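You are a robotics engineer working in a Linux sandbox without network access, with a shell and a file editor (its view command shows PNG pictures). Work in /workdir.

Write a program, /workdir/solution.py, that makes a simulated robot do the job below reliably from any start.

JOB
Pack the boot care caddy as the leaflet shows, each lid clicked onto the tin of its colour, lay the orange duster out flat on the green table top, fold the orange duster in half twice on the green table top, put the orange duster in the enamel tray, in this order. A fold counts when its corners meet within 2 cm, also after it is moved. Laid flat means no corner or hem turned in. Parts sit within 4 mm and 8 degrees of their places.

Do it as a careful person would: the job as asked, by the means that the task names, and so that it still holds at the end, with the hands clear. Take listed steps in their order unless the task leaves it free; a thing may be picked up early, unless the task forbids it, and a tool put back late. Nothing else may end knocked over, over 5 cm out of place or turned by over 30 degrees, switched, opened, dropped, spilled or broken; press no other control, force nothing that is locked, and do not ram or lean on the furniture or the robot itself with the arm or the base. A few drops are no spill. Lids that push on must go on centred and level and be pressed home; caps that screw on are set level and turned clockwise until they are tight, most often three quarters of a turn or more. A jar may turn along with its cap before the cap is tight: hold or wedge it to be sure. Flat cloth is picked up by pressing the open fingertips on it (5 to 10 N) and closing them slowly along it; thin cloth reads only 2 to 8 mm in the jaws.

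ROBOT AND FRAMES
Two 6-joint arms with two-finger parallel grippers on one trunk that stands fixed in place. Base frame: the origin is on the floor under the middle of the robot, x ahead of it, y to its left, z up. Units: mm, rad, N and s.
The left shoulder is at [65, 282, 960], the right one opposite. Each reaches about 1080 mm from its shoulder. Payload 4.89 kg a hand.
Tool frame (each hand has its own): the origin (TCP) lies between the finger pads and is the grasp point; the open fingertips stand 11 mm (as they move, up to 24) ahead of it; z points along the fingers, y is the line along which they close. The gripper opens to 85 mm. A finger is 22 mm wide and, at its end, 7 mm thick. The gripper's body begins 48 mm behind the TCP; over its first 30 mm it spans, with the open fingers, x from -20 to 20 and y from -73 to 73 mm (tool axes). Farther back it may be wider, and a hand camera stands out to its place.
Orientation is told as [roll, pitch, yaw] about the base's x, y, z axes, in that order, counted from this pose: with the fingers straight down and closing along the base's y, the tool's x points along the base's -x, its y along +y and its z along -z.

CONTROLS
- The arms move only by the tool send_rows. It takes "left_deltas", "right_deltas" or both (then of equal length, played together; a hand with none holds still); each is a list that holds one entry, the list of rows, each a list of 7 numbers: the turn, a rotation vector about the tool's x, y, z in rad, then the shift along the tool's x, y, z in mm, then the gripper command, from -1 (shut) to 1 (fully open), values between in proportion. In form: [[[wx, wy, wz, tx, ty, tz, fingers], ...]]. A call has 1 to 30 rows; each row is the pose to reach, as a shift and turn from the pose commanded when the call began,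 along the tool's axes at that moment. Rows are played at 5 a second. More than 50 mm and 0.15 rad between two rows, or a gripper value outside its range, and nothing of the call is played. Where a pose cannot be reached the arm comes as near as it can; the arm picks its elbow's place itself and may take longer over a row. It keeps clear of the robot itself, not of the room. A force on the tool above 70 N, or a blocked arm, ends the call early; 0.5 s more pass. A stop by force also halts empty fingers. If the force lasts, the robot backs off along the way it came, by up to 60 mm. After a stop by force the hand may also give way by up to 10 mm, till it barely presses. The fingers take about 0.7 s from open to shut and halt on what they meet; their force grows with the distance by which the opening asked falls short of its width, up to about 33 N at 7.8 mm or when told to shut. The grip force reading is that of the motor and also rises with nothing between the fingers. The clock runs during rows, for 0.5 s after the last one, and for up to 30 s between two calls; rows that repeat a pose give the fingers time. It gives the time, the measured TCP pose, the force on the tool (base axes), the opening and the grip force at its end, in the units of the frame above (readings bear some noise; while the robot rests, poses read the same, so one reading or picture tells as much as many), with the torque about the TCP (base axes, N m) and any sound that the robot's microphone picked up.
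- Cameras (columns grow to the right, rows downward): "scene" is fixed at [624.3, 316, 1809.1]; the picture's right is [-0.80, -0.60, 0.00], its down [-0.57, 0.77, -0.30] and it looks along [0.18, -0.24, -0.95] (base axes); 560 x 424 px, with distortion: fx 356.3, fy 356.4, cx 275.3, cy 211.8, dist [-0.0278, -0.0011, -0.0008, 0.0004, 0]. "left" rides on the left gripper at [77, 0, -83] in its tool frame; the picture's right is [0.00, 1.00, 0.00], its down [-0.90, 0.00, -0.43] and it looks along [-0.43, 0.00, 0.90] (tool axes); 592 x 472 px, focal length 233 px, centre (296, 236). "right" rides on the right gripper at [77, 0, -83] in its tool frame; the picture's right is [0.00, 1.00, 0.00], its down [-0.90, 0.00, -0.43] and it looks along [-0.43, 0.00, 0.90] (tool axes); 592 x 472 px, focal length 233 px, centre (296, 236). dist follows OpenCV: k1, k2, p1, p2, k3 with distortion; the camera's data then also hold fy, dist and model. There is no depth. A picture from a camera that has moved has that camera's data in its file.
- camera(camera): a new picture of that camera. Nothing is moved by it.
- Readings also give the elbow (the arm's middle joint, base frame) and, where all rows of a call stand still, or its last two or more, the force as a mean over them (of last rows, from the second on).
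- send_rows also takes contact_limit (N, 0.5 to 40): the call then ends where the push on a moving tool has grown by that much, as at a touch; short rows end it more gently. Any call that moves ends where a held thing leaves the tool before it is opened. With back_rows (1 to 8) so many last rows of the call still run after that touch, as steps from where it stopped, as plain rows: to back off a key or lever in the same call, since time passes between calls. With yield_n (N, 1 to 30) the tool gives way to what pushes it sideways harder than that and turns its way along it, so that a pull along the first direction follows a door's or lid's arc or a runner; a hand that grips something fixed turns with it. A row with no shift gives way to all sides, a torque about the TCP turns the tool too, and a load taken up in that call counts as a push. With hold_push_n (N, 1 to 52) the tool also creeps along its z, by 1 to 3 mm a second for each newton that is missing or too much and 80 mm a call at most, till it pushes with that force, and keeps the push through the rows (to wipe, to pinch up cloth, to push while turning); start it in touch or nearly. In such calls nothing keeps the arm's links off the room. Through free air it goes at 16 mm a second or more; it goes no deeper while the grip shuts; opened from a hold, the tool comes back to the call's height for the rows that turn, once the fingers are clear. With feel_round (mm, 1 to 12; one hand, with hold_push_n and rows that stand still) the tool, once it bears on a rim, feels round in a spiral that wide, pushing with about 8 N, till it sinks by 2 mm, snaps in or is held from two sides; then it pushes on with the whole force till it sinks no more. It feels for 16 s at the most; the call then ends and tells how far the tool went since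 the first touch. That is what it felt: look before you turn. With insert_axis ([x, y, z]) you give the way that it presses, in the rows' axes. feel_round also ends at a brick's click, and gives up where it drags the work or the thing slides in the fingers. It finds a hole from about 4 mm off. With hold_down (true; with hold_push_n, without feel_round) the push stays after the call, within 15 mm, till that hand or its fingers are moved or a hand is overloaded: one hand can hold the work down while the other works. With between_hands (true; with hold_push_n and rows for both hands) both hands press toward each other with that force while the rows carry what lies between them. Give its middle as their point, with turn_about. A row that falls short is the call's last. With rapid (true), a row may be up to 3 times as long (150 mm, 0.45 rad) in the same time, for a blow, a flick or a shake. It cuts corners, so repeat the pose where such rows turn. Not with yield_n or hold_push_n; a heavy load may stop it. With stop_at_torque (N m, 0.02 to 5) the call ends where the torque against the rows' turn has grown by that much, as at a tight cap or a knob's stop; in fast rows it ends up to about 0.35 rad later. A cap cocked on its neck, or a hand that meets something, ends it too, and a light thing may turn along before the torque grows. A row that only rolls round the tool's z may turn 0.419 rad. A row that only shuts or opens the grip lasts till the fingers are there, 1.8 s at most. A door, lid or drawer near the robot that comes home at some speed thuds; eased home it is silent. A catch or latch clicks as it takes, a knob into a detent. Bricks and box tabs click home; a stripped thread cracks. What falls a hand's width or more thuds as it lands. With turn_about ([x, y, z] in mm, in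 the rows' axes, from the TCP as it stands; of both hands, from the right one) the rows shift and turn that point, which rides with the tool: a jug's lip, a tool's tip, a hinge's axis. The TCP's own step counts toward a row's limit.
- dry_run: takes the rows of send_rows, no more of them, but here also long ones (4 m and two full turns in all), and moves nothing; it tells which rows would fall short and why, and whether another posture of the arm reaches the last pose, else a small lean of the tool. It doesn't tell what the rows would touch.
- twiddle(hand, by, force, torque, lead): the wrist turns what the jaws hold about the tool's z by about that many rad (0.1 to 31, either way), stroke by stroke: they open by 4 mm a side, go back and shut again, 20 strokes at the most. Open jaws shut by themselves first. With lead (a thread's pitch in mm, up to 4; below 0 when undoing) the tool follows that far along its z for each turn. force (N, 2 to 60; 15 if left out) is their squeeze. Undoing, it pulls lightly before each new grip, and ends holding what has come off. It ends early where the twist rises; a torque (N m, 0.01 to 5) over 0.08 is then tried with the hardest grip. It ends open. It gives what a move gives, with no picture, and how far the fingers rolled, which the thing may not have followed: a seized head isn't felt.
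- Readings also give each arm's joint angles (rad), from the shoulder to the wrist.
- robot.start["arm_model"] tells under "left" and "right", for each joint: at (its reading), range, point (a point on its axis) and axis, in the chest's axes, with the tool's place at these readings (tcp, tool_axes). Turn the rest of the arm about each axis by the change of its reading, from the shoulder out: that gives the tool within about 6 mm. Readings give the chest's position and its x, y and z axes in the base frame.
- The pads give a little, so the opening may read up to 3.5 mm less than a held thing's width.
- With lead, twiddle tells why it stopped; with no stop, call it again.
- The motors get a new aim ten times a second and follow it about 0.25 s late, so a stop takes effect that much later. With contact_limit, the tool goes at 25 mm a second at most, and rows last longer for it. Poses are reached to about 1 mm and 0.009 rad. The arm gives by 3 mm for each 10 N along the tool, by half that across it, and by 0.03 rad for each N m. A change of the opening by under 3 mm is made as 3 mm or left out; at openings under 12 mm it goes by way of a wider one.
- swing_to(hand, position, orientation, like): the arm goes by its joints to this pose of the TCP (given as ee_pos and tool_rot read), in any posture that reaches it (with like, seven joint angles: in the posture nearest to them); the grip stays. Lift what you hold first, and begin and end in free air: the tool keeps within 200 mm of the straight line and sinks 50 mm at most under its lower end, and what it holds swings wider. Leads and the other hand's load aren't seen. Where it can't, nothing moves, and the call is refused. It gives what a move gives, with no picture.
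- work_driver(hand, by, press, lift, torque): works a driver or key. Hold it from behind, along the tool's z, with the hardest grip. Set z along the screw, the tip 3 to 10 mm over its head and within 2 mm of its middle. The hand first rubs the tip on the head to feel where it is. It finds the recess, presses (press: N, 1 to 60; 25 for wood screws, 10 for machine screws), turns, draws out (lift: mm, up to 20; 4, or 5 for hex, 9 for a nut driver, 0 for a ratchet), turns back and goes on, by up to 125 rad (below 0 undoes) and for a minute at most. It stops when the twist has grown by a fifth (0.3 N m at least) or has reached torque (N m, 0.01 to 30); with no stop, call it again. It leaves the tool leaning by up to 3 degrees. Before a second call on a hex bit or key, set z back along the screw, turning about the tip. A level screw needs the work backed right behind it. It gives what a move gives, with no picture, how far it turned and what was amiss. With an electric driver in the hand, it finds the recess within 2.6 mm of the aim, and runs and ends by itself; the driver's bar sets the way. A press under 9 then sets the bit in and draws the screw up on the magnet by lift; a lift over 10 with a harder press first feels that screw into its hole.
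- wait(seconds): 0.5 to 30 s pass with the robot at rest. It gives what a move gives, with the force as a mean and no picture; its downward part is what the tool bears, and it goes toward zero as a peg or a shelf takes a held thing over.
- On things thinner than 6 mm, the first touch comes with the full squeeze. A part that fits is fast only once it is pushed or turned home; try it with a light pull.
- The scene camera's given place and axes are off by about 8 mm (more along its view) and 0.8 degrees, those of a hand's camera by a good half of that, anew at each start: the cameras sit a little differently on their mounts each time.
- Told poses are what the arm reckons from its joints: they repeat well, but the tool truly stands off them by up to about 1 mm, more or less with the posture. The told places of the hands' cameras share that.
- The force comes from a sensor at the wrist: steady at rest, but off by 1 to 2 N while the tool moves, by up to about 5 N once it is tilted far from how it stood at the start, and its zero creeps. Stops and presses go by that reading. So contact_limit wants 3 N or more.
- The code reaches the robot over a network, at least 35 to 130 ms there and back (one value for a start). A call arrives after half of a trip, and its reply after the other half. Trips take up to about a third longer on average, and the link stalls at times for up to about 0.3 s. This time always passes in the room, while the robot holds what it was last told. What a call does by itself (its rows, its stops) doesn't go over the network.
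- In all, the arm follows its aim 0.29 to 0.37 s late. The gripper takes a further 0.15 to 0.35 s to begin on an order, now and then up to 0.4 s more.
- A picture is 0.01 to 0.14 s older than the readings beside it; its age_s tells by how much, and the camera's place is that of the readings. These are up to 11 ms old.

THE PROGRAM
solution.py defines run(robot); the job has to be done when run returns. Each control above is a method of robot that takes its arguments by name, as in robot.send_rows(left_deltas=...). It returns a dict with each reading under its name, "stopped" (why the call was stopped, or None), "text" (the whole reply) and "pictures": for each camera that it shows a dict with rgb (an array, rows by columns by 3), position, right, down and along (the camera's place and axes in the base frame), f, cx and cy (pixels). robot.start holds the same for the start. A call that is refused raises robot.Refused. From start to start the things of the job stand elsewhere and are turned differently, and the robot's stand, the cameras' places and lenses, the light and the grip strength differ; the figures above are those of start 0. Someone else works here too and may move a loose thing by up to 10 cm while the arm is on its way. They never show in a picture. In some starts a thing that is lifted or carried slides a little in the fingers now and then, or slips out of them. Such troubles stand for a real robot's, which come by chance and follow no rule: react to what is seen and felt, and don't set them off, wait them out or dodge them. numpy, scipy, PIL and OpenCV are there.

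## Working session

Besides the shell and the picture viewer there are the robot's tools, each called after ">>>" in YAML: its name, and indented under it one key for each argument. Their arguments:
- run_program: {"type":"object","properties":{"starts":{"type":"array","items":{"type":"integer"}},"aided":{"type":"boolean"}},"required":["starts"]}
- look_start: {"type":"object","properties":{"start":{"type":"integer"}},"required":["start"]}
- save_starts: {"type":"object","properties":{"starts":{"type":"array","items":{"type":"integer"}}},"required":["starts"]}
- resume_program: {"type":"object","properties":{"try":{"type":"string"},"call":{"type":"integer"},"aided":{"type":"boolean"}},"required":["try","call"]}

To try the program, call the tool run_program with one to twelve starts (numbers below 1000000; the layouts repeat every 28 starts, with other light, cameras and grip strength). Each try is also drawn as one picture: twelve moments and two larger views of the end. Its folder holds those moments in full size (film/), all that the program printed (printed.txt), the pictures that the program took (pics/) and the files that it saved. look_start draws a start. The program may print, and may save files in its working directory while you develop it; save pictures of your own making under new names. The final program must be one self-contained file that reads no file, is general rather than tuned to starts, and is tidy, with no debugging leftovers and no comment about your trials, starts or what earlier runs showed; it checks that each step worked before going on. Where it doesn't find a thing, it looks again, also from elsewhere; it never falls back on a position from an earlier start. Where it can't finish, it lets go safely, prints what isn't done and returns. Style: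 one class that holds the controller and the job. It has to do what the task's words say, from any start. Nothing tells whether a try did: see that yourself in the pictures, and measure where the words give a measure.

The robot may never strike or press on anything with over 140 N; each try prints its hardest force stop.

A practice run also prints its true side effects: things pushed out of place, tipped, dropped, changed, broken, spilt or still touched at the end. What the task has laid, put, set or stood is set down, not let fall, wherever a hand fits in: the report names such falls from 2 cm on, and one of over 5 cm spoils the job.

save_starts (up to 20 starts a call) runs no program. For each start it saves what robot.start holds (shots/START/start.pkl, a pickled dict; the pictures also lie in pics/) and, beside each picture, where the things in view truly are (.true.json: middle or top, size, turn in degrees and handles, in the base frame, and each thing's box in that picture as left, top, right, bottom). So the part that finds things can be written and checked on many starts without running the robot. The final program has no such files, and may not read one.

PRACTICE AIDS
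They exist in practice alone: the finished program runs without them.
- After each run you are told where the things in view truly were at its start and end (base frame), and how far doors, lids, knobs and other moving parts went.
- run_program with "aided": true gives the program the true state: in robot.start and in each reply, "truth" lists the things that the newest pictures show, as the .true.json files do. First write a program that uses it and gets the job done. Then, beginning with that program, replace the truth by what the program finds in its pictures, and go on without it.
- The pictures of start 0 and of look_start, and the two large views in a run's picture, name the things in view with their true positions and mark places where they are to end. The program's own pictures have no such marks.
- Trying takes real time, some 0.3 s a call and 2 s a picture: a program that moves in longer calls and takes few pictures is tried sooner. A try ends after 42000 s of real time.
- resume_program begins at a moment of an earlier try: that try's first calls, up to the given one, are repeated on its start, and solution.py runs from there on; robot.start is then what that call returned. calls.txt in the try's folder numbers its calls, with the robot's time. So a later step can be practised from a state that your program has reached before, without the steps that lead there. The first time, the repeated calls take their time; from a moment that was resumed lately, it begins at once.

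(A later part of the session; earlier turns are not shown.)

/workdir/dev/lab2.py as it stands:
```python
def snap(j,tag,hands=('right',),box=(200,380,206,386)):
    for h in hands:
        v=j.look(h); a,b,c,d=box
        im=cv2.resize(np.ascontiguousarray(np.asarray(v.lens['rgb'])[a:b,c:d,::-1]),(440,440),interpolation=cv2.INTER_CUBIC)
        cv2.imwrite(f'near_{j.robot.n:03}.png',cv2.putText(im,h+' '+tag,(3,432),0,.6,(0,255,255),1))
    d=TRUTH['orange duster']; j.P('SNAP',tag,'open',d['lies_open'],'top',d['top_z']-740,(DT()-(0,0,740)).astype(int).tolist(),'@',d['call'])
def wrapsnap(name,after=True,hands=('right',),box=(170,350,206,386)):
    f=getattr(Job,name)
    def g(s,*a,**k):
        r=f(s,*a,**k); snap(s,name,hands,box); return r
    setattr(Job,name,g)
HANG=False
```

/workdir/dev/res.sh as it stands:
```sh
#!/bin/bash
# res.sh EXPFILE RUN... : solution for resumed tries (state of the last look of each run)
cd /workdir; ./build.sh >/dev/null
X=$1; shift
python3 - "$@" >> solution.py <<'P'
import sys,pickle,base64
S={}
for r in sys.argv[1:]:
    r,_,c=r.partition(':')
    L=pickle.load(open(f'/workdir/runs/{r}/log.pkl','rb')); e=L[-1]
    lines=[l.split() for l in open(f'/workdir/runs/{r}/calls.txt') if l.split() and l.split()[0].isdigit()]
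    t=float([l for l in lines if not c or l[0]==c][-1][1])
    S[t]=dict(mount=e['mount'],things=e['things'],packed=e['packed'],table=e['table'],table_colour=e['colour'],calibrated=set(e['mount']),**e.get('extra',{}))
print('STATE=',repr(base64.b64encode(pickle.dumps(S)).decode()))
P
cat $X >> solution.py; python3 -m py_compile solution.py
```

```bash
cd /workdir && sed -n 420,700p src/f_cloth.py; cat src/y_run.py src/z_debug.py
```

```text
        corners.sort(key=lambda corner: np.linalg.norm(corner.tip - self.bench.centre))
        inward = unit(seen.centre - self.bench.centre)
        corners.append(SimpleNamespace(tip=seen.centre - 60 * inward, inward=inward))
        corner = corners[attempt % len(corners)]
        caught = (distance_to("tray", (np.c_[seen.rim, 0 * seen.rim[:, 0] + TABLE + 9] - tray) @ axes).min() < 15
                  and np.linalg.norm(tray - self.shoulder(OTHER[hand])) < 1110)
        if caught:
            self.sweep({hand: (at(corner.tip, TABLE + 160), 0.0, np.zeros(3))}, step=45)
            self.hold_tray(OTHER[hand])
        self.pinch_corners({hand: corner}, {hand: 0.0}, clear=45)
        place = self.tip(hand)
        self.carry({hand: (at(place, TABLE + 170), self.inward(hand))}, step=18)
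        self.carry({hand: (at(place, TABLE + 400), self.inward(hand))})
        if caught:
            self.move(OTHER[hand], raised(self.pose(OTHER[hand]), 60))
        self.park(OTHER[hand])
        return hand

    def pinch_trailing(self, hand, direction, reach, swing):
        """With the other hand still holding, finds the corner that trailed after a lay and pinches it."""
        expected = self.tip(OTHER[hand])[:2] + reach
        seen = self.silhouette(self.look_at(hand, at(expected, TABLE), 300, opening=85), expected)
        self.dbg_cloth(seen)  #DBG
        if seen is None:
            raise RuntimeError("the duster's corner is not to be seen")
        self.pinch_corners({hand: self.corner(seen.rim, np.argmin(seen.rim @ direction))}, {hand: swing})

    def open_out(self, seen, attempt):
        """Gets two neighbouring corners of the heaped duster into the hands. Dragged from any point, it trails
        a corner; dragged from that corner and that point, it trails the next corner."""
        first = self.lift_heap(seen, attempt)
        second, side = OTHER[first], SIDE[first]
        end, direction, _ = self.site(patch((-340, -200), (-50, 50)), patch((-440, 30), (-100, 100)),
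                                      {first: [(0, 0), (-400, 0)], second: [(-280, 0)]}, side * 1.3)
        self.carry({first: (at(end - 420 * toward(direction), TABLE + 390), self.inward(first))}, settle=2)
        self.trail(end, toward(direction), 350)
        self.pinch_trailing(second, toward(direction), -280 * toward(direction), 0.0)
        direction = heading(self.bench.ahead) - 0.4 * side
        end = self.bench.centre + 80 * toward(direction)
        self.hang(end - 315 * toward(direction), 285, direction + np.pi / 2)
        self.trail(end, toward(direction), 245)
        self.let_go([first])
        self.pinch_trailing(first, toward(direction), 230 * toward(direction + np.pi - 0.5 * side), -0.5 * side)

    def spread(self, end):
        """Stretches the duster between two neighbouring corners and lays it out toward the robot,
        letting go so far from the table's edge."""
        edge, ahead, aside = self.bench.edge, self.bench.ahead, self.bench.aside
        place, length = edge + 275 * ahead, SHEET - 50
        self.hang(place, length + 45, heading(aside), {hand: heading(-side * aside) for hand, side in SIDE.items()})
        self.carry({hand: (at(place + SIDE[hand] * 135 * aside, TABLE + length + 45), self.inward(hand)) for hand in SIDE},
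                   contact_limit=4)
        self.dbg2('taut')  #DBG
        self.dbg_hang()  #DBG
        self.lay(edge, ahead, [(275, length + 12), (185, length - 45), (end, 22)], slack=6)
        self.let_go(list(SIDE))
        self.duster = edge + (end + 100) * ahead

    def draw_back(self):
        """Slides the duster that hangs over the table's edge onto the bench, by its far corners."""
        ahead, aside, rim = self.bench.ahead, self.bench.aside, self.see_duster().rim
        tips = {hand: rim[np.argmax(rim @ (ahead + side * aside))] for hand, side in SIDE.items()}
        middle, half = np.mean(list(tips.values()), 0), np.linalg.norm(tips["left"] - tips["right"]) / 2
        along = unit(tips["left"] - tips["right"])
        self.slide({hand: (middle + side * (half - 20) * along - 20 * toward(heading(along) - np.pi / 2),
                           self.bench.centre + side * (half - 20) * aside + (SHEET / 2 - 20) * ahead)
                    for hand, side in SIDE.items()})
        self.duster = self.bench.centre

    def find_hem(self, seen):
        """The best pair of corners that look like the ends of a hem and lie side by side for the hands."""
        best = None
        for a, b in itertools.permutations(self.corners(seen.rim), 2):
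            edge = seen.rim[np.arange(a.index, a.index + (b.index - a.index) % len(seen.rim)) % len(seen.rim)]
            along, length = unit(b.tip - a.tip), np.linalg.norm(b.tip - a.tip)
            bow = abs((edge - a.tip) @ (-along[1], along[0])).max()
            forward = along @ self.bench.aside
            flaw = (abs(length - SHEET) + bow + a.blunt + b.blunt + 20 * (abs(a.angle - np.pi / 2) + abs(b.angle - np.pi / 2)))
            cost = flaw + 20 * (forward > 0)
            self.P('hem', a.tip, b.tip, round(length), round(bow), round(flaw)) if flaw < 150 else 0  #DBG
            if abs(forward) > 0.6 and flaw < 90 and (best is None or cost < best.cost):
                best = SimpleNamespace(cost=cost, left=b if forward > 0 else a, right=a if forward > 0 else b)
        return best

    def pinch_hem(self, hem):
        corners = {"left": hem.left, "right": hem.right}
        self.pinch_corners(corners, {hand: wrap(heading(-SIDE[hand] * self.bench.aside) - heading(corner.inward))
                                     for hand, corner in corners.items()})

    def flatten(self, seen):
        """Gets a hem of the duster into the hands and lays the duster out from it. Once it lies nearly open,
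        the pinched corners are left hanging over the table's edge, where they unroll."""
        hem = self.find_hem(seen)
        if hem:
            self.pinch_hem(hem)
        else:
            self.open_out(seen, next(self.lifts))
        if hem and seen.area > 0.6 * SHEET ** 2:
            self.spread(-20)
            self.draw_back()
        else:
            self.spread(45)

    # ---------------------------------------------------------------- folding

    def frame(self, seen):
        """The rectangle round the outline: its axes nearest to the bench's, its sides, how much of it
        the duster fills and how far the outline stays from its corners."""
        box = cv2.boxPoints(cv2.minAreaRect(seen.rim.astype(np.float32))).astype(float)
        sides = np.roll(box, 1, 0) - box
        ahead, aside = (sides[np.argmax(unit(sides) @ axis)] for axis in (self.bench.ahead, self.bench.aside))
        depth, width = np.linalg.norm(ahead), np.linalg.norm(aside)
        return SimpleNamespace(ahead=unit(ahead), aside=unit(aside), depth=depth, width=width, fill=seen.area / depth / width,
                               miss=np.linalg.norm(seen.rim - box[:, None], axis=-1).min(1).max())

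    def tip_over(self, direction, reach):
        """Lets go of a crease and nudges what stood between the fingers forward, without rubbing on it."""
        hands = list(self.pinched)
        self.pinched.clear()
        self.play({hand: [(*self.pose(hand), opening) for opening in (14.0, 26.0, 26.0, 26.0)] for hand in hands})
        self.play({hand: [(self.pose(hand)[0] + at(direction * share * reach, rise), self.pose(hand)[1], 26.0)
                          for share, rise in ((0.1, 7), (0.3, 10), (0.5, 10), (0.75, 10), (1, 12), (1, 20))] for hand in hands})
        self.rise(hands)

    def pinch_crease(self, spots, opening, thickness):
        """Raises a ridge at each spot; where a hand has not caught every layer, smooths them out again."""
        if not self.pinch(spots, opening) or min(self.width(hand) for hand in spots) < thickness:
            hands = list(self.pinched)
            self.pinched.clear()
            if hands:
                self.play({hand: [(*self.pose(hand), width) for width in np.arange(12.0, opening + 4, 6)] for hand in hands},
                          hold_push_n=6.0)
                self.rise(hands)
            raise RuntimeError("the duster's crease was not caught")

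    def fold(self, places, across, opening, thickness):
        """Lifts the duster by a crease through these places, so that its halves hang from it,
        and draws it back over the table's edge, which combs them even."""
        edge, ahead, aside = self.bench.edge, self.bench.ahead, self.bench.aside
        spots = {hand: (place, across, wrap(heading(ahead) - heading(across))) for hand, place in places.items()}
        self.pinch_crease(spots, opening, thickness)
        self.hang(edge - 40 * ahead, 170, heading(aside), dict.fromkeys(spots, heading(ahead)))
        self.dbg_hang()  #DBG
        self.lay(edge, ahead, [(-40, 35), (20, 30), (120, 15), (205, 6)])
        self.dbg_hang()  #DBG
        self.tip_over(ahead, 38)
        self.duster, self.crease = edge + 145 * ahead, ahead

    def fold_first(self, seen):
        frame = self.frame(seen)
        self.fold({hand: seen.centre + side * (SHEET / 2 - 37) * frame.aside for hand, side in SIDE.items()},
                  frame.ahead, 42, 1.5)

    def tray_hand(self):
        """The hand nearer to the tray; the other one is taken out of its way."""
        hand = min(SIDE, key=lambda hand: np.linalg.norm(self.things[TRAY][0] - self.shoulder(hand)))
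        self.park(OTHER[hand])
        return hand

    def fold_second(self, seen):
        hand = self.tray_hand()
        self.fold({hand: seen.centre}, -SIDE[hand] * self.frame(seen).aside, 76, 3.2)

    def gateway(self):
        """The way from the bench into the tray: the middle of the rim, the direction there,
        and the place and direction in which the folded duster waits before it."""
        tray, axes = self.things[TRAY]
        along = self.bench.aside * np.sign((tray[:2] - self.bench.centre) @ self.bench.aside)
        half, into = max(((SIZE["tray"][k], sign * axes[:2, k]) for k in (0, 1) for sign in (-1, 1)),
                         key=lambda way: way[1] @ along)
        rim, lane = tray[:2] - half * into, unit(into + along)
        place = rim - 150 * lane
        place += self.bench.ahead * max(100 - (place - self.bench.edge) @ self.bench.ahead, 0)
        return SimpleNamespace(rim=rim, into=into, half=half, lane=lane, place=place)

    def steer(self, hand, start, row, goal, swing):
        """Slides and turns the folded duster under the open fingertips."""
        self.touch_down({hand: (start, row, swing)}, 85.0, 5.0)
        position, axes = self.pose(hand)
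        offset, count = position - at(start, position[2]), int(max(np.linalg.norm(goal - start) / 12, abs(swing) / 0.1)) + 1
        shares = np.minimum(np.arange(1, count + 3) / count, 1)
        self.play({hand: [(at(start + share * (goal - start), position[2]) + spin(share * swing) @ offset,
                           spin(share * swing) @ axes, 85.0) for share in shares]}, hold_push_n=5.0)
        self.rise([hand])
        self.duster, self.crease = goal, toward(heading(self.crease) + swing)

    def stow(self, seen):
        """Turns the folded duster's crease to face the tray. Once it does, turns it up and draws it
        over the rim into the tray, never lifting the duster clear."""
        self.see_tray([])
        hand, gate, frame = self.tray_hand(), self.gateway(), self.frame(seen)
        front = max((frame.ahead, frame.aside, -frame.ahead, -frame.aside), key=lambda axis: axis @ self.crease)
        swing = wrap(heading(gate.lane) - heading(front))
        if abs(swing) > 0.25 or np.linalg.norm(seen.centre - gate.place) > 35:
            return self.steer(hand, seen.centre, toward(heading(front) + np.pi / 2), gate.place, swing)
        crease = seen.centre + front * np.percentile((seen.rim - seen.centre) @ front, 90)
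        if not self.pinch({hand: (crease - 3 * front, -front, wrap(heading(gate.into) - heading(front)))}, 46, 0.5):
            raise RuntimeError("the folded duster was not caught")
        self.carry({hand: (at(crease - 6 * front, TABLE + 30), heading(-front))},
                   {hand: (at(gate.rim - 40 * gate.into, TABLE + 56), heading(-gate.into))}, step=20)
        self.lay(gate.rim, gate.into, [(40, 52), (110, 32), (gate.half + 52, 15)])
        self.tip_over(gate.into, 18)
        self.duster = self.things[TRAY][0][:2]

    def progress(self, seen, before):
        """How many of the duster's four steps are seen to be done, when so many were before the last move."""
        frame = self.frame(seen)
        corners = self.corners(seen.rim)
        tray, axes = self.things[TRAY]
        self.P('frame', round(np.degrees(heading(frame.ahead)), 1), round(frame.depth), round(frame.width), 'fill', round(frame.fill, 3), 'miss', round(frame.miss), 'blunt', np.array([c.blunt for c in corners]), np.degrees([c.angle for c in corners]).round())  #DBG
        if seen.area > 0.94 * SHEET ** 2 and frame.miss < 15 and len(corners) == 4 and max(c.blunt for c in corners) < 6:
            return 1
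        if before in (1, 2) and frame.depth < 175 and frame.width > 280 and frame.fill > 0.9:
            return 2
        if before in (2, 3) and max(frame.depth, frame.width) < 180 and frame.fill > 0.87:
            return 4 if before == 3 and np.all(abs((seen.rim - tray[:2]) @ axes[:2, :2]) < np.add(SIZE["tray"][:2], 5)) else 3
        return 0

    def put_down(self):
        """After a mishap, lays down on the bench whatever the hands still hold."""
        for hand in [hand for hand in self.pinched if self.width(hand) < 0.8]:
            self.let_go([hand])
            self.park(hand)
        if self.pinched:
            middle = np.mean([self.tip(hand) for hand in self.pinched], 0)
            height, self.duster = middle[2] - TABLE, middle[:2]
            if height > 30:
                self.duster, direction = self.bench.centre, unit(self.bench.centre - middle[:2])
                self.lay(self.bench.centre, direction, [(-min(height / 2, np.linalg.norm(self.duster - middle[:2])), height),
                                                        (min(height / 2, 100), 15)])
            self.let_go(list(self.pinched))

    def finish_duster(self):
        """Takes the duster through its four steps, each time by what is seen; gives how many are done."""
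        steps, done = (self.flatten, self.fold_first, self.fold_second, self.stow), 0
        for _ in range(ROUNDS):
            try:
                self.put_down()
                if self.bench is None:
                    self.prepare_bench()
                seen = self.see_duster()
                done = self.progress(seen, done)
                self.dbg_round(done)  #DBG
                if done == len(steps):
                    break
                steps[done](seen)
            except (RuntimeError, self.robot.Refused) as trouble:
                print("Trying again:", trouble)
                self.P('TROUBLE', trouble, traceback.format_exc().count('\n'), [f.name for f in traceback.extract_tb(trouble.__traceback__)])  #DBG
        return done

    # ---------------------------------------------------------------- the job

    def run(self):
        steps = ["pack the caddy", "lay the duster flat", "fold it once", "fold it again", "put it in the tray"]
        done = 0
        try:
            if self.survey() and self.pack():
                done = 1 + self.finish_duster()
            self.put_down()
            for hand in SIDE:
                self.park(hand)
        except (RuntimeError, self.robot.Refused) as trouble:
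            print("Stopped:", trouble)
        print("Not done: " + ", ".join(steps[done:]) if steps[done:] else "The job is done.")


def run(robot):
    Job(robot).run()


import time, pickle, traceback
np.set_printoptions(precision=1, suppress=True, linewidth=200)
NAMES={'boot care caddy':'wooden caddy','black polish tin':'black tin','red polish tin':'red tin','green polish tin':'green tin','black tin lid':'black lid','red tin lid':'red lid','green tin lid':'green lid','black shoe brush':'black brush','yellow shoe brush':'yellow brush','leather oil bottle':'oil bottle'}
TRUTH={}; LOG=[]; T0=time.time()
def dprint(*a,**k):
    with open('dbg.txt','a') as f: print(*a,file=f)
class Spy:
    def __init__(s,r):
        s.r=r; s.start=r.start; s.Refused=r.Refused; s.n=0; s.take(r.start)
    def take(s,o):
        t=o.get('truth') or []
        for x in (t if isinstance(t,list) else t['things']): TRUTH[NAMES.get(x['name'],x['name'])]=dict(x,call=s.n)
        s.t=o.get('time_s',getattr(s,'t',0))
    def __getattr__(s,k):
        def f(**kw):
            s.n+=1; o=getattr(s.r,k)(**kw); s.take(o)
            extra=[l for l in o['text'].split('\n') if l and not l.startswith(('left_','right_','chest','time_s','truth')) ] if k!='camera' else []
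            if extra: dprint(f'   [{s.n} t={s.t}]',' | '.join(extra)[:330],flush=True)
            return o
        return f
def _P(self,*a): dprint(f'{self.robot.n:3} t={self.robot.t:.0f} r={time.time()-T0:.0f}',*a,flush=True)
def _err(name,pose):
    t=TRUTH.get(name)
    if not t: return ''
    c=pose[0]+pose[1][:,2]*SIZE[shape_of(name)][2]/2
    y=np.degrees(wrap(2*(heading(pose[1][:,0])-np.radians(t['yaw'])))/2) if shape_of(name) in('caddy','brush') else 0
    return f"err {c-t['centre']} yaw {y:.1f} tilt {np.degrees(np.arccos(pose[1][2,2])):.1f}/{t['tilt']} @{t['call']}"
def dbg(self,tag,name,*a):
    h=self.packer; _P(self,tag,name,*a,'F',self.force(h),'w',self.width(h))
def dbg_hand(self,name,view,firm,fit,exp):
    R=self.pose(self.packer)[1]
    _P(self,' inhand',name,*[f and f'e {f.error:.2f} s {f.support:.2f} d {(f.pose[0]-exp[0])@R} {np.degrees(Rotation.from_matrix(f.pose[1]@exp[1].T).as_rotvec()@R[:,1]):.1f} |' for f in(firm,fit)],'exp',_err(name,exp))
def dbg_sits(self,name,view,f,others):
    s=self.seat(name)
    _P(self,' SITS',name,f and f'e {f.error:.2f} s {f.support:.2f} shown {f.shown:.2f} col {self.colour_match(view,name,f.pose,others):.2f} d {f.pose[0]-s[0]}',_err(name,s))
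def dbg_caddy(self,view,fit):
    _P(self,' caddy',fit and (f'sup {fit.support:.2f} shown {fit.shown:.2f}',_err(CADDY,fit.pose)))
def dbg_plan(self,name,p):
    _P(self,'TOOK',name,p and f'pitch {np.degrees(np.arcsin(p.hold[1][0,2])):.0f} hold {p.hold[0]} room {p.take.room:.1f} {p.put.room:.1f} roll {np.degrees(p.put.roll):.1f} w {self.width(self.packer)}',name in self.things and _err(name,self.things[name]))
def dbg_survey(self):
    _P(self,'mount',{h:m*[1,1,1,1e3,1e3,1e3] for h,m in self.mount.items()},self.table and (self.table.axes[:,1]*100,self.table.low,self.table.high))
    for n in [CADDY,*SEATS]: dprint('    ',n,_err(n,self.things[n]) if n in self.things else 'MISSING')
for f in (dbg_sits,dbg,dbg_hand,dbg_caddy,dbg_plan,dbg_survey): setattr(Job,f.__name__,f)
Job.P=_P
_look=Job.look
def look(self,c):
    v=_look(self,c)
    LOG.append(dict(call=self.robot.n,camera=c,hands=v.hands,mount=dict(self.mount),things=dict(self.things),packed=list(self.packed),table=self.table,truth={k:x for k,x in TRUTH.items()},colour=dict(self.table_colour),extra=dict(bench=self.bench,duster=self.duster,crease=self.crease,pinched=dict(self.pinched))))
    pickle.dump(LOG,open('log.pkl','wb')); return v
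Job.look=look
import base64
def DT():
    d=TRUTH.get('orange duster',{}); return np.array(d.get('own_corners',np.zeros((4,3))),float)
def dbg2(self,tag):
    _P(self,tag,*[f'{h} tip {self.tip(h)} F {self.force(h)} w {self.width(h)} |' for h in SIDE if self.opening[h]<60])
def dbg_cloth(self,seen):
    d=TRUTH.get('orange duster',{})
    _P(self,'CLOTH',seen and f'area {seen.area:.0f} centre {seen.centre} cut {seen.cut}','open',d.get('lies_open'),'top',d.get('top_z'),DT().astype(int).tolist(),'@',d.get('call'))
    if seen is None: return
    c=np.round(seen.centre); pl=self.grid(c,220,1)
    im=np.ascontiguousarray(self.plan_view(seen.view,pl,TABLE+2,np.asarray(seen.view.lens['rgb']))[0][::-1,::-1,::-1])
    px=lambda p:(int(220-(p[1]-c[1])),int(220-(p[0]-c[0])))
    for q in seen.rim[::4]: cv2.circle(im,px(q),0,(255,255,0),-1)
    for k,q in enumerate(DT()): cv2.circle(im,px(q),3,(255,0,0),1); cv2.putText(im,f'{k}:{q[2]-740:.0f}',px(q+(0,-5,0)),0,.4,(255,0,0),1)
    cv2.putText(im,f"{self.robot.n} c{c.astype(int)} A{seen.area/900:.0f} open {d.get('lies_open')} top {d.get('top_z',0)-740:.0f}",(3,432),0,.45,(0,0,0),1)
    self.last=(im,px,f'cloth_{self.robot.n:03}.png'); cv2.imwrite(self.last[2],im)
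def dbg_tray(self,g,f):
    t=TRUTH.get('enamel tray',{}); _P(self,'TRAY',f'{g[0]:.2f}',f and f'{f.support:.2f} {f.shown:.2f} {f.pose[0]} {np.degrees(heading(f.pose[1][:,0])):.0f}',t.get('centre'),t.get('yaw'))
BUDGET=1000
def dbg_round(self,done):
    c=DT(); D=np.linalg.norm(c[:,None]-c,axis=-1); d=TRUTH.get('orange duster',{})
    _P(self,'ROUND done',done,'open',d.get('lies_open'),'top',d.get('top_z',740)-740,'pairs',np.sort(D[np.triu_indices(4,1)]).round())
    if self.robot.t>BUDGET and done==0: raise SystemError('budget')
Job.dbg_round=dbg_round
def dbg_hang(self):
    if HANG: self.look('scene'); self.dbg2('hang'); self.dbg_cloth(None)
HANG=True
Job.dbg_tray=dbg_tray; Job.dbg_hang=dbg_hang
def dbg_spots(self,spots,best):
    _P(self,'stance',best and {h:(round(np.degrees(wrap(w.yaw))),round(np.degrees(w.pitch))) for h,w in best[1].items()},best and round(best[0]))
    if not hasattr(self,"last"): return
    im,px,name=self.last
    for h,(p,u,*_) in spots.items():
        cv2.arrowedLine(im,px(p-23*u),px(p+23*u),(0,0,255) if h=='right' else (0,160,0),2)
    cv2.imwrite(name,im)
Job.dbg_spots=dbg_spots
Job.dbg2=dbg2; Job.dbg_cloth=dbg_cloth
def run(robot):
    try:
        j=Job(Spy(robot))
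        if robot.start['time_s']>1:
            states=pickle.loads(base64.b64decode(STATE))
            e=states[min(states,key=lambda t:abs(t-robot.start['time_s']))] if len(states)>1 else list(states.values())[0]
            for k,v in e.items(): setattr(j,k,v)
            for h in SIDE: j.opening[h]=0. if j.width(h)<12 else j.width(h)
            experiment(j)
        elif 'fresh' in globals(): fresh(j)
        else: j.run()
    except Exception: print(traceback.format_exc()[-700:])
```

```bash
cd /workdir && cat dev/nip.inc; cat dev/x21.tmpl; cat dev/x.sh dev/show.sh build.sh; ls dev; nproc
```

```text
def raw(j,v,tag,box=(36,436,96,496)):
    a,b,c,d=box
    im=np.ascontiguousarray(np.asarray(v.lens['rgb'])[:,:,::-1]).copy()
    for k,q in enumerate(DT()): cv2.circle(im,tuple(j.project(v,q).round().astype(int).tolist()),3,(255,0,0),1)
    im=cv2.resize(im[a:b,c:d],(440,440),interpolation=cv2.INTER_CUBIC)[::-1,::-1].copy()
    cv2.imwrite(f'near_{j.robot.n:03}.png',cv2.putText(im,tag,(3,432),0,.6,(0,255,255),1))
    j.P('SNAP',tag,(DT()-(0,0,740)).astype(int).tolist(),'@',TRUTH['orange duster']['call'],[j.width(h) for h in SIDE])
def look_edge(j,hand,place):
    ax=tool_axes(heading(j.bench.ahead)-0.35*SIDE[hand],0.3)
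    pose=at(place,TABLE)-ax@(230*np.array([-0.43,0,0.9])+LENS),ax
    j.travel(hand,pose,TABLE+100,opening=85,settle=2)
    v=j.look(hand); raw(j,v,'edge'); return v
def nip(j,hand,tip,inward):
    side,ahead=SIDE[hand],j.bench.ahead
    a=np.clip(wrap(heading(inward)-heading(ahead)),-0.7,0.7); u=toward(heading(ahead)+a)
    over=(j.bench.edge-tip[:2])@ahead
    depth=min(30,(over-4-11*abs(np.sin(a)))/np.cos(a))
    goal=at(tip[:2]+depth*u,TABLE)
    for lean in np.arange(1.35,0.8,-0.05):
        stance=heading(u)+side*np.pi/2,lean*np.cross(at(u,0),UP); ax=turn(stance[1])@tool_axes(stance[0])
        if j.reaches(hand,(goal-at(50*u,0)-25*ax[:,2],ax)): break
    j.P('nip',hand,tip,'over',over,'depth',depth,'a',np.degrees(a),'lean',lean)
    j.sweep({hand:(goal-at(50*u,0),*stance)},step=45,opening=70,settle=2)
    raw(j,j.look(hand),'before')
    j.sweep({hand:(goal,*stance)},contact_limit=8)
    raw(j,j.look(hand),'at')
    j.grip(hand,0,4); j.dbg2('nipped')
    j.pinched[hand]=side*np.pi/2
    raw(j,j.look(hand),'shut')
def tail(j,hand):
    other=OTHER[hand]; place=j.bench.edge+60*SIDE[hand]*j.bench.aside
    for _ in range(5):
        look_edge(j,hand,place)
        c=DT(); out=(j.bench.edge-c[:,:2])@j.bench.ahead
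        ln=np.where(out>-20,np.hypot(out,np.minimum(c[:,2]-740,0)),out); k=ln.argmax()
        place=c[k,:2]+out[k]*j.bench.ahead; u=unit(j.tip(other)[:2]-place)
        j.P('tail',k,ln[k],c[k])
        if ln[k]<55: break
        j.carry({other:(j.tip(other)+at(u,0)*(ln[k]-42)/(u@j.bench.ahead),j.inward(other))},step=15,settle=1)
    nip(j,hand,c[k],u)
def raw(j,v,tag,box=(36,436,96,496)):
    a,b,c,d=box
    im=np.ascontiguousarray(np.asarray(v.lens['rgb'])[:,:,::-1]).copy()
    for k,q in enumerate(DT()): cv2.circle(im,tuple(j.project(v,q).round().astype(int).tolist()),3,(255,0,0),1)
    im=cv2.resize(im[a:b,c:d],(440,440),interpolation=cv2.INTER_CUBIC)[::-1,::-1].copy()
    cv2.imwrite(f'near_{j.robot.n:03}.png',cv2.putText(im,tag,(3,432),0,.6,(0,255,255),1))
    j.P('SNAP',tag,(DT()-(0,0,740)).astype(int).tolist(),'@',TRUTH['orange duster']['call'],[j.width(h) for h in SIDE])
def look_edge(j,hand,place):
    ax=tool_axes(heading(j.bench.ahead)-0.35*SIDE[hand],0.3)
    pose=at(place,TABLE)-ax@(230*np.array([-0.43,0,0.9])+LENS),ax
    j.travel(hand,pose,TABLE+100,opening=85,settle=2)
    v=j.look(hand); raw(j,v,'edge'); return v
def nip(j,hand,tip,inward):
    side,ahead=SIDE[hand],j.bench.ahead
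    a=np.clip(wrap(heading(inward)-heading(ahead)),-0.7,0.7); u=toward(heading(ahead)+a)
    over=(j.bench.edge-tip[:2])@ahead
    depth=min(30,(over-4-11*abs(np.sin(a)))/np.cos(a))
    goal=at(tip[:2]+depth*u,TABLE)
    for lean in np.arange(1.35,0.8,-0.05):
        stance=heading(u)+side*np.pi/2,lean*np.cross(at(u,0),UP); ax=turn(stance[1])@tool_axes(stance[0])
        if j.reaches(hand,(goal-at(50*u,0)-25*ax[:,2],ax)): break
    j.P('nip',hand,tip,'over',over,'depth',depth,'a',np.degrees(a),'lean',lean)
    j.sweep({hand:(goal-at(50*u,0),*stance)},step=45,opening=70,settle=2)
    raw(j,j.look(hand),'before')
    j.sweep({hand:(goal,*stance)},contact_limit=8)
    raw(j,j.look(hand),'at')
    j.grip(hand,0,4); j.dbg2('nipped')
    j.pinched[hand]=side*np.pi/2
    raw(j,j.look(hand),'shut')
def tail(j,hand):
    other=OTHER[hand]; place=j.bench.edge+60*SIDE[hand]*j.bench.aside
    for _ in range(5):
        look_edge(j,hand,place)
        c=DT(); out=(j.bench.edge-c[:,:2])@j.bench.ahead
        ln=np.where(out>-20,np.hypot(out,np.minimum(c[:,2]-740,0)),out); k=ln.argmax()
        place=c[k,:2]+out[k]*j.bench.ahead; u=unit(j.tip(other)[:2]-place)
        j.P('tail',k,ln[k],c[k])
        if ln[k]<55: break
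        j.carry({other:(j.tip(other)+at(u,0)*(ln[k]-42)/(u@j.bench.ahead),j.inward(other))},step=15,settle=1)
    nip(j,hand,c[k],u)
Job.check_grip=lambda s:None
def experiment(j):
    edge,ahead,aside=j.bench.edge,j.bench.ahead,j.bench.aside
    j.pinched={'right':np.pi/2}
    nip(j,'left',np.array([555.,109,731]),toward(-0.36))
    g=j.tip('left'); st=(heading(ahead)+np.pi/2,0.5*np.cross(at(-aside,0),UP))
    j.sweep({'left':(g+(0,0,60),split(j.pose('left')[1])[1],split(j.pose('left')[1])[0])},{'left':(at(edge+120*ahead+130*aside,TABLE+170),*st),}, step=25)
    j.dbg2('up'); raw(j,j.look('left'),'up')
    for n in range(3):
        j.sweep({'left':(j.tip('left')+at(90*unit(aside-ahead),0),*st)},contact_limit=4+n*2); j.dbg2('pull'); raw(j,j.look('left'),'pull')
#!/bin/bash
# x.sh TEMPLATE RUN:call 'python assignments'
cd /workdir; (cat dev/lab2.py; echo "$3"; cat dev/$1.tmpl) > dev/cur.py; dev/res.sh dev/cur.py $2
#!/bin/bash
# show.sh RUNPREFIX : log and montage of the plan views
cd /workdir
for r in runs/$1*; do echo $r; tail -4 $r/printed.txt | grep -v '^$' | cut -c1-200; grep -v -e 'force on the tool changed' $r/dbg.txt | grep -v -E "${2:-zzzz}" | cut -c1-190; done
python3 mont.py v/a.png ${4:-4} ${3:-0.9} $(ls runs/$1*/cloth_*.png runs/$1*/near_*.png 2>/dev/null | sed -E 's/(.*)\/([a-z]+)_([0-9]+)\.png/\1 \3 &/' | sort | cut -d' ' -f3)
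#!/bin/bash
cd /workdir
if [ "$1" = final ]; then cat src/[a-y]_*.py | grep -v '#DBG' > solution.py; else cat src/[a-z]_*.py > solution.py; fi
python3 -m py_compile solution.py && wc -l solution.py
colstat.py
cur.py
e1.py
e2.py
e3.py
f_cloth_v1.txt
kin0.py
lab.py
lab2.py
nip.inc
off.py
res.sh
show.sh
stroke.inc
t1.py
t10.py
t11.py
t12.py
t13.py
t14.py
t15.py
t16.py
t17.py
t2.py
t3.py
t4.py
t5.py
t6.py
t7.py
t8.py
t9.py
ut.py
x.sh
x1.py
x10.tmpl
x11.tmpl
x12.tmpl
x13.tmpl
x14.tmpl
x15.tmpl
x16.tmpl
x17.tmpl
x18.tmpl
x19.tmpl
x2.py
x20.tmpl
x21.tmpl
x3.py
x4.py
x5.py
x6.py
x7.py
x8.py
x9.tmpl
xlib.py
2
```

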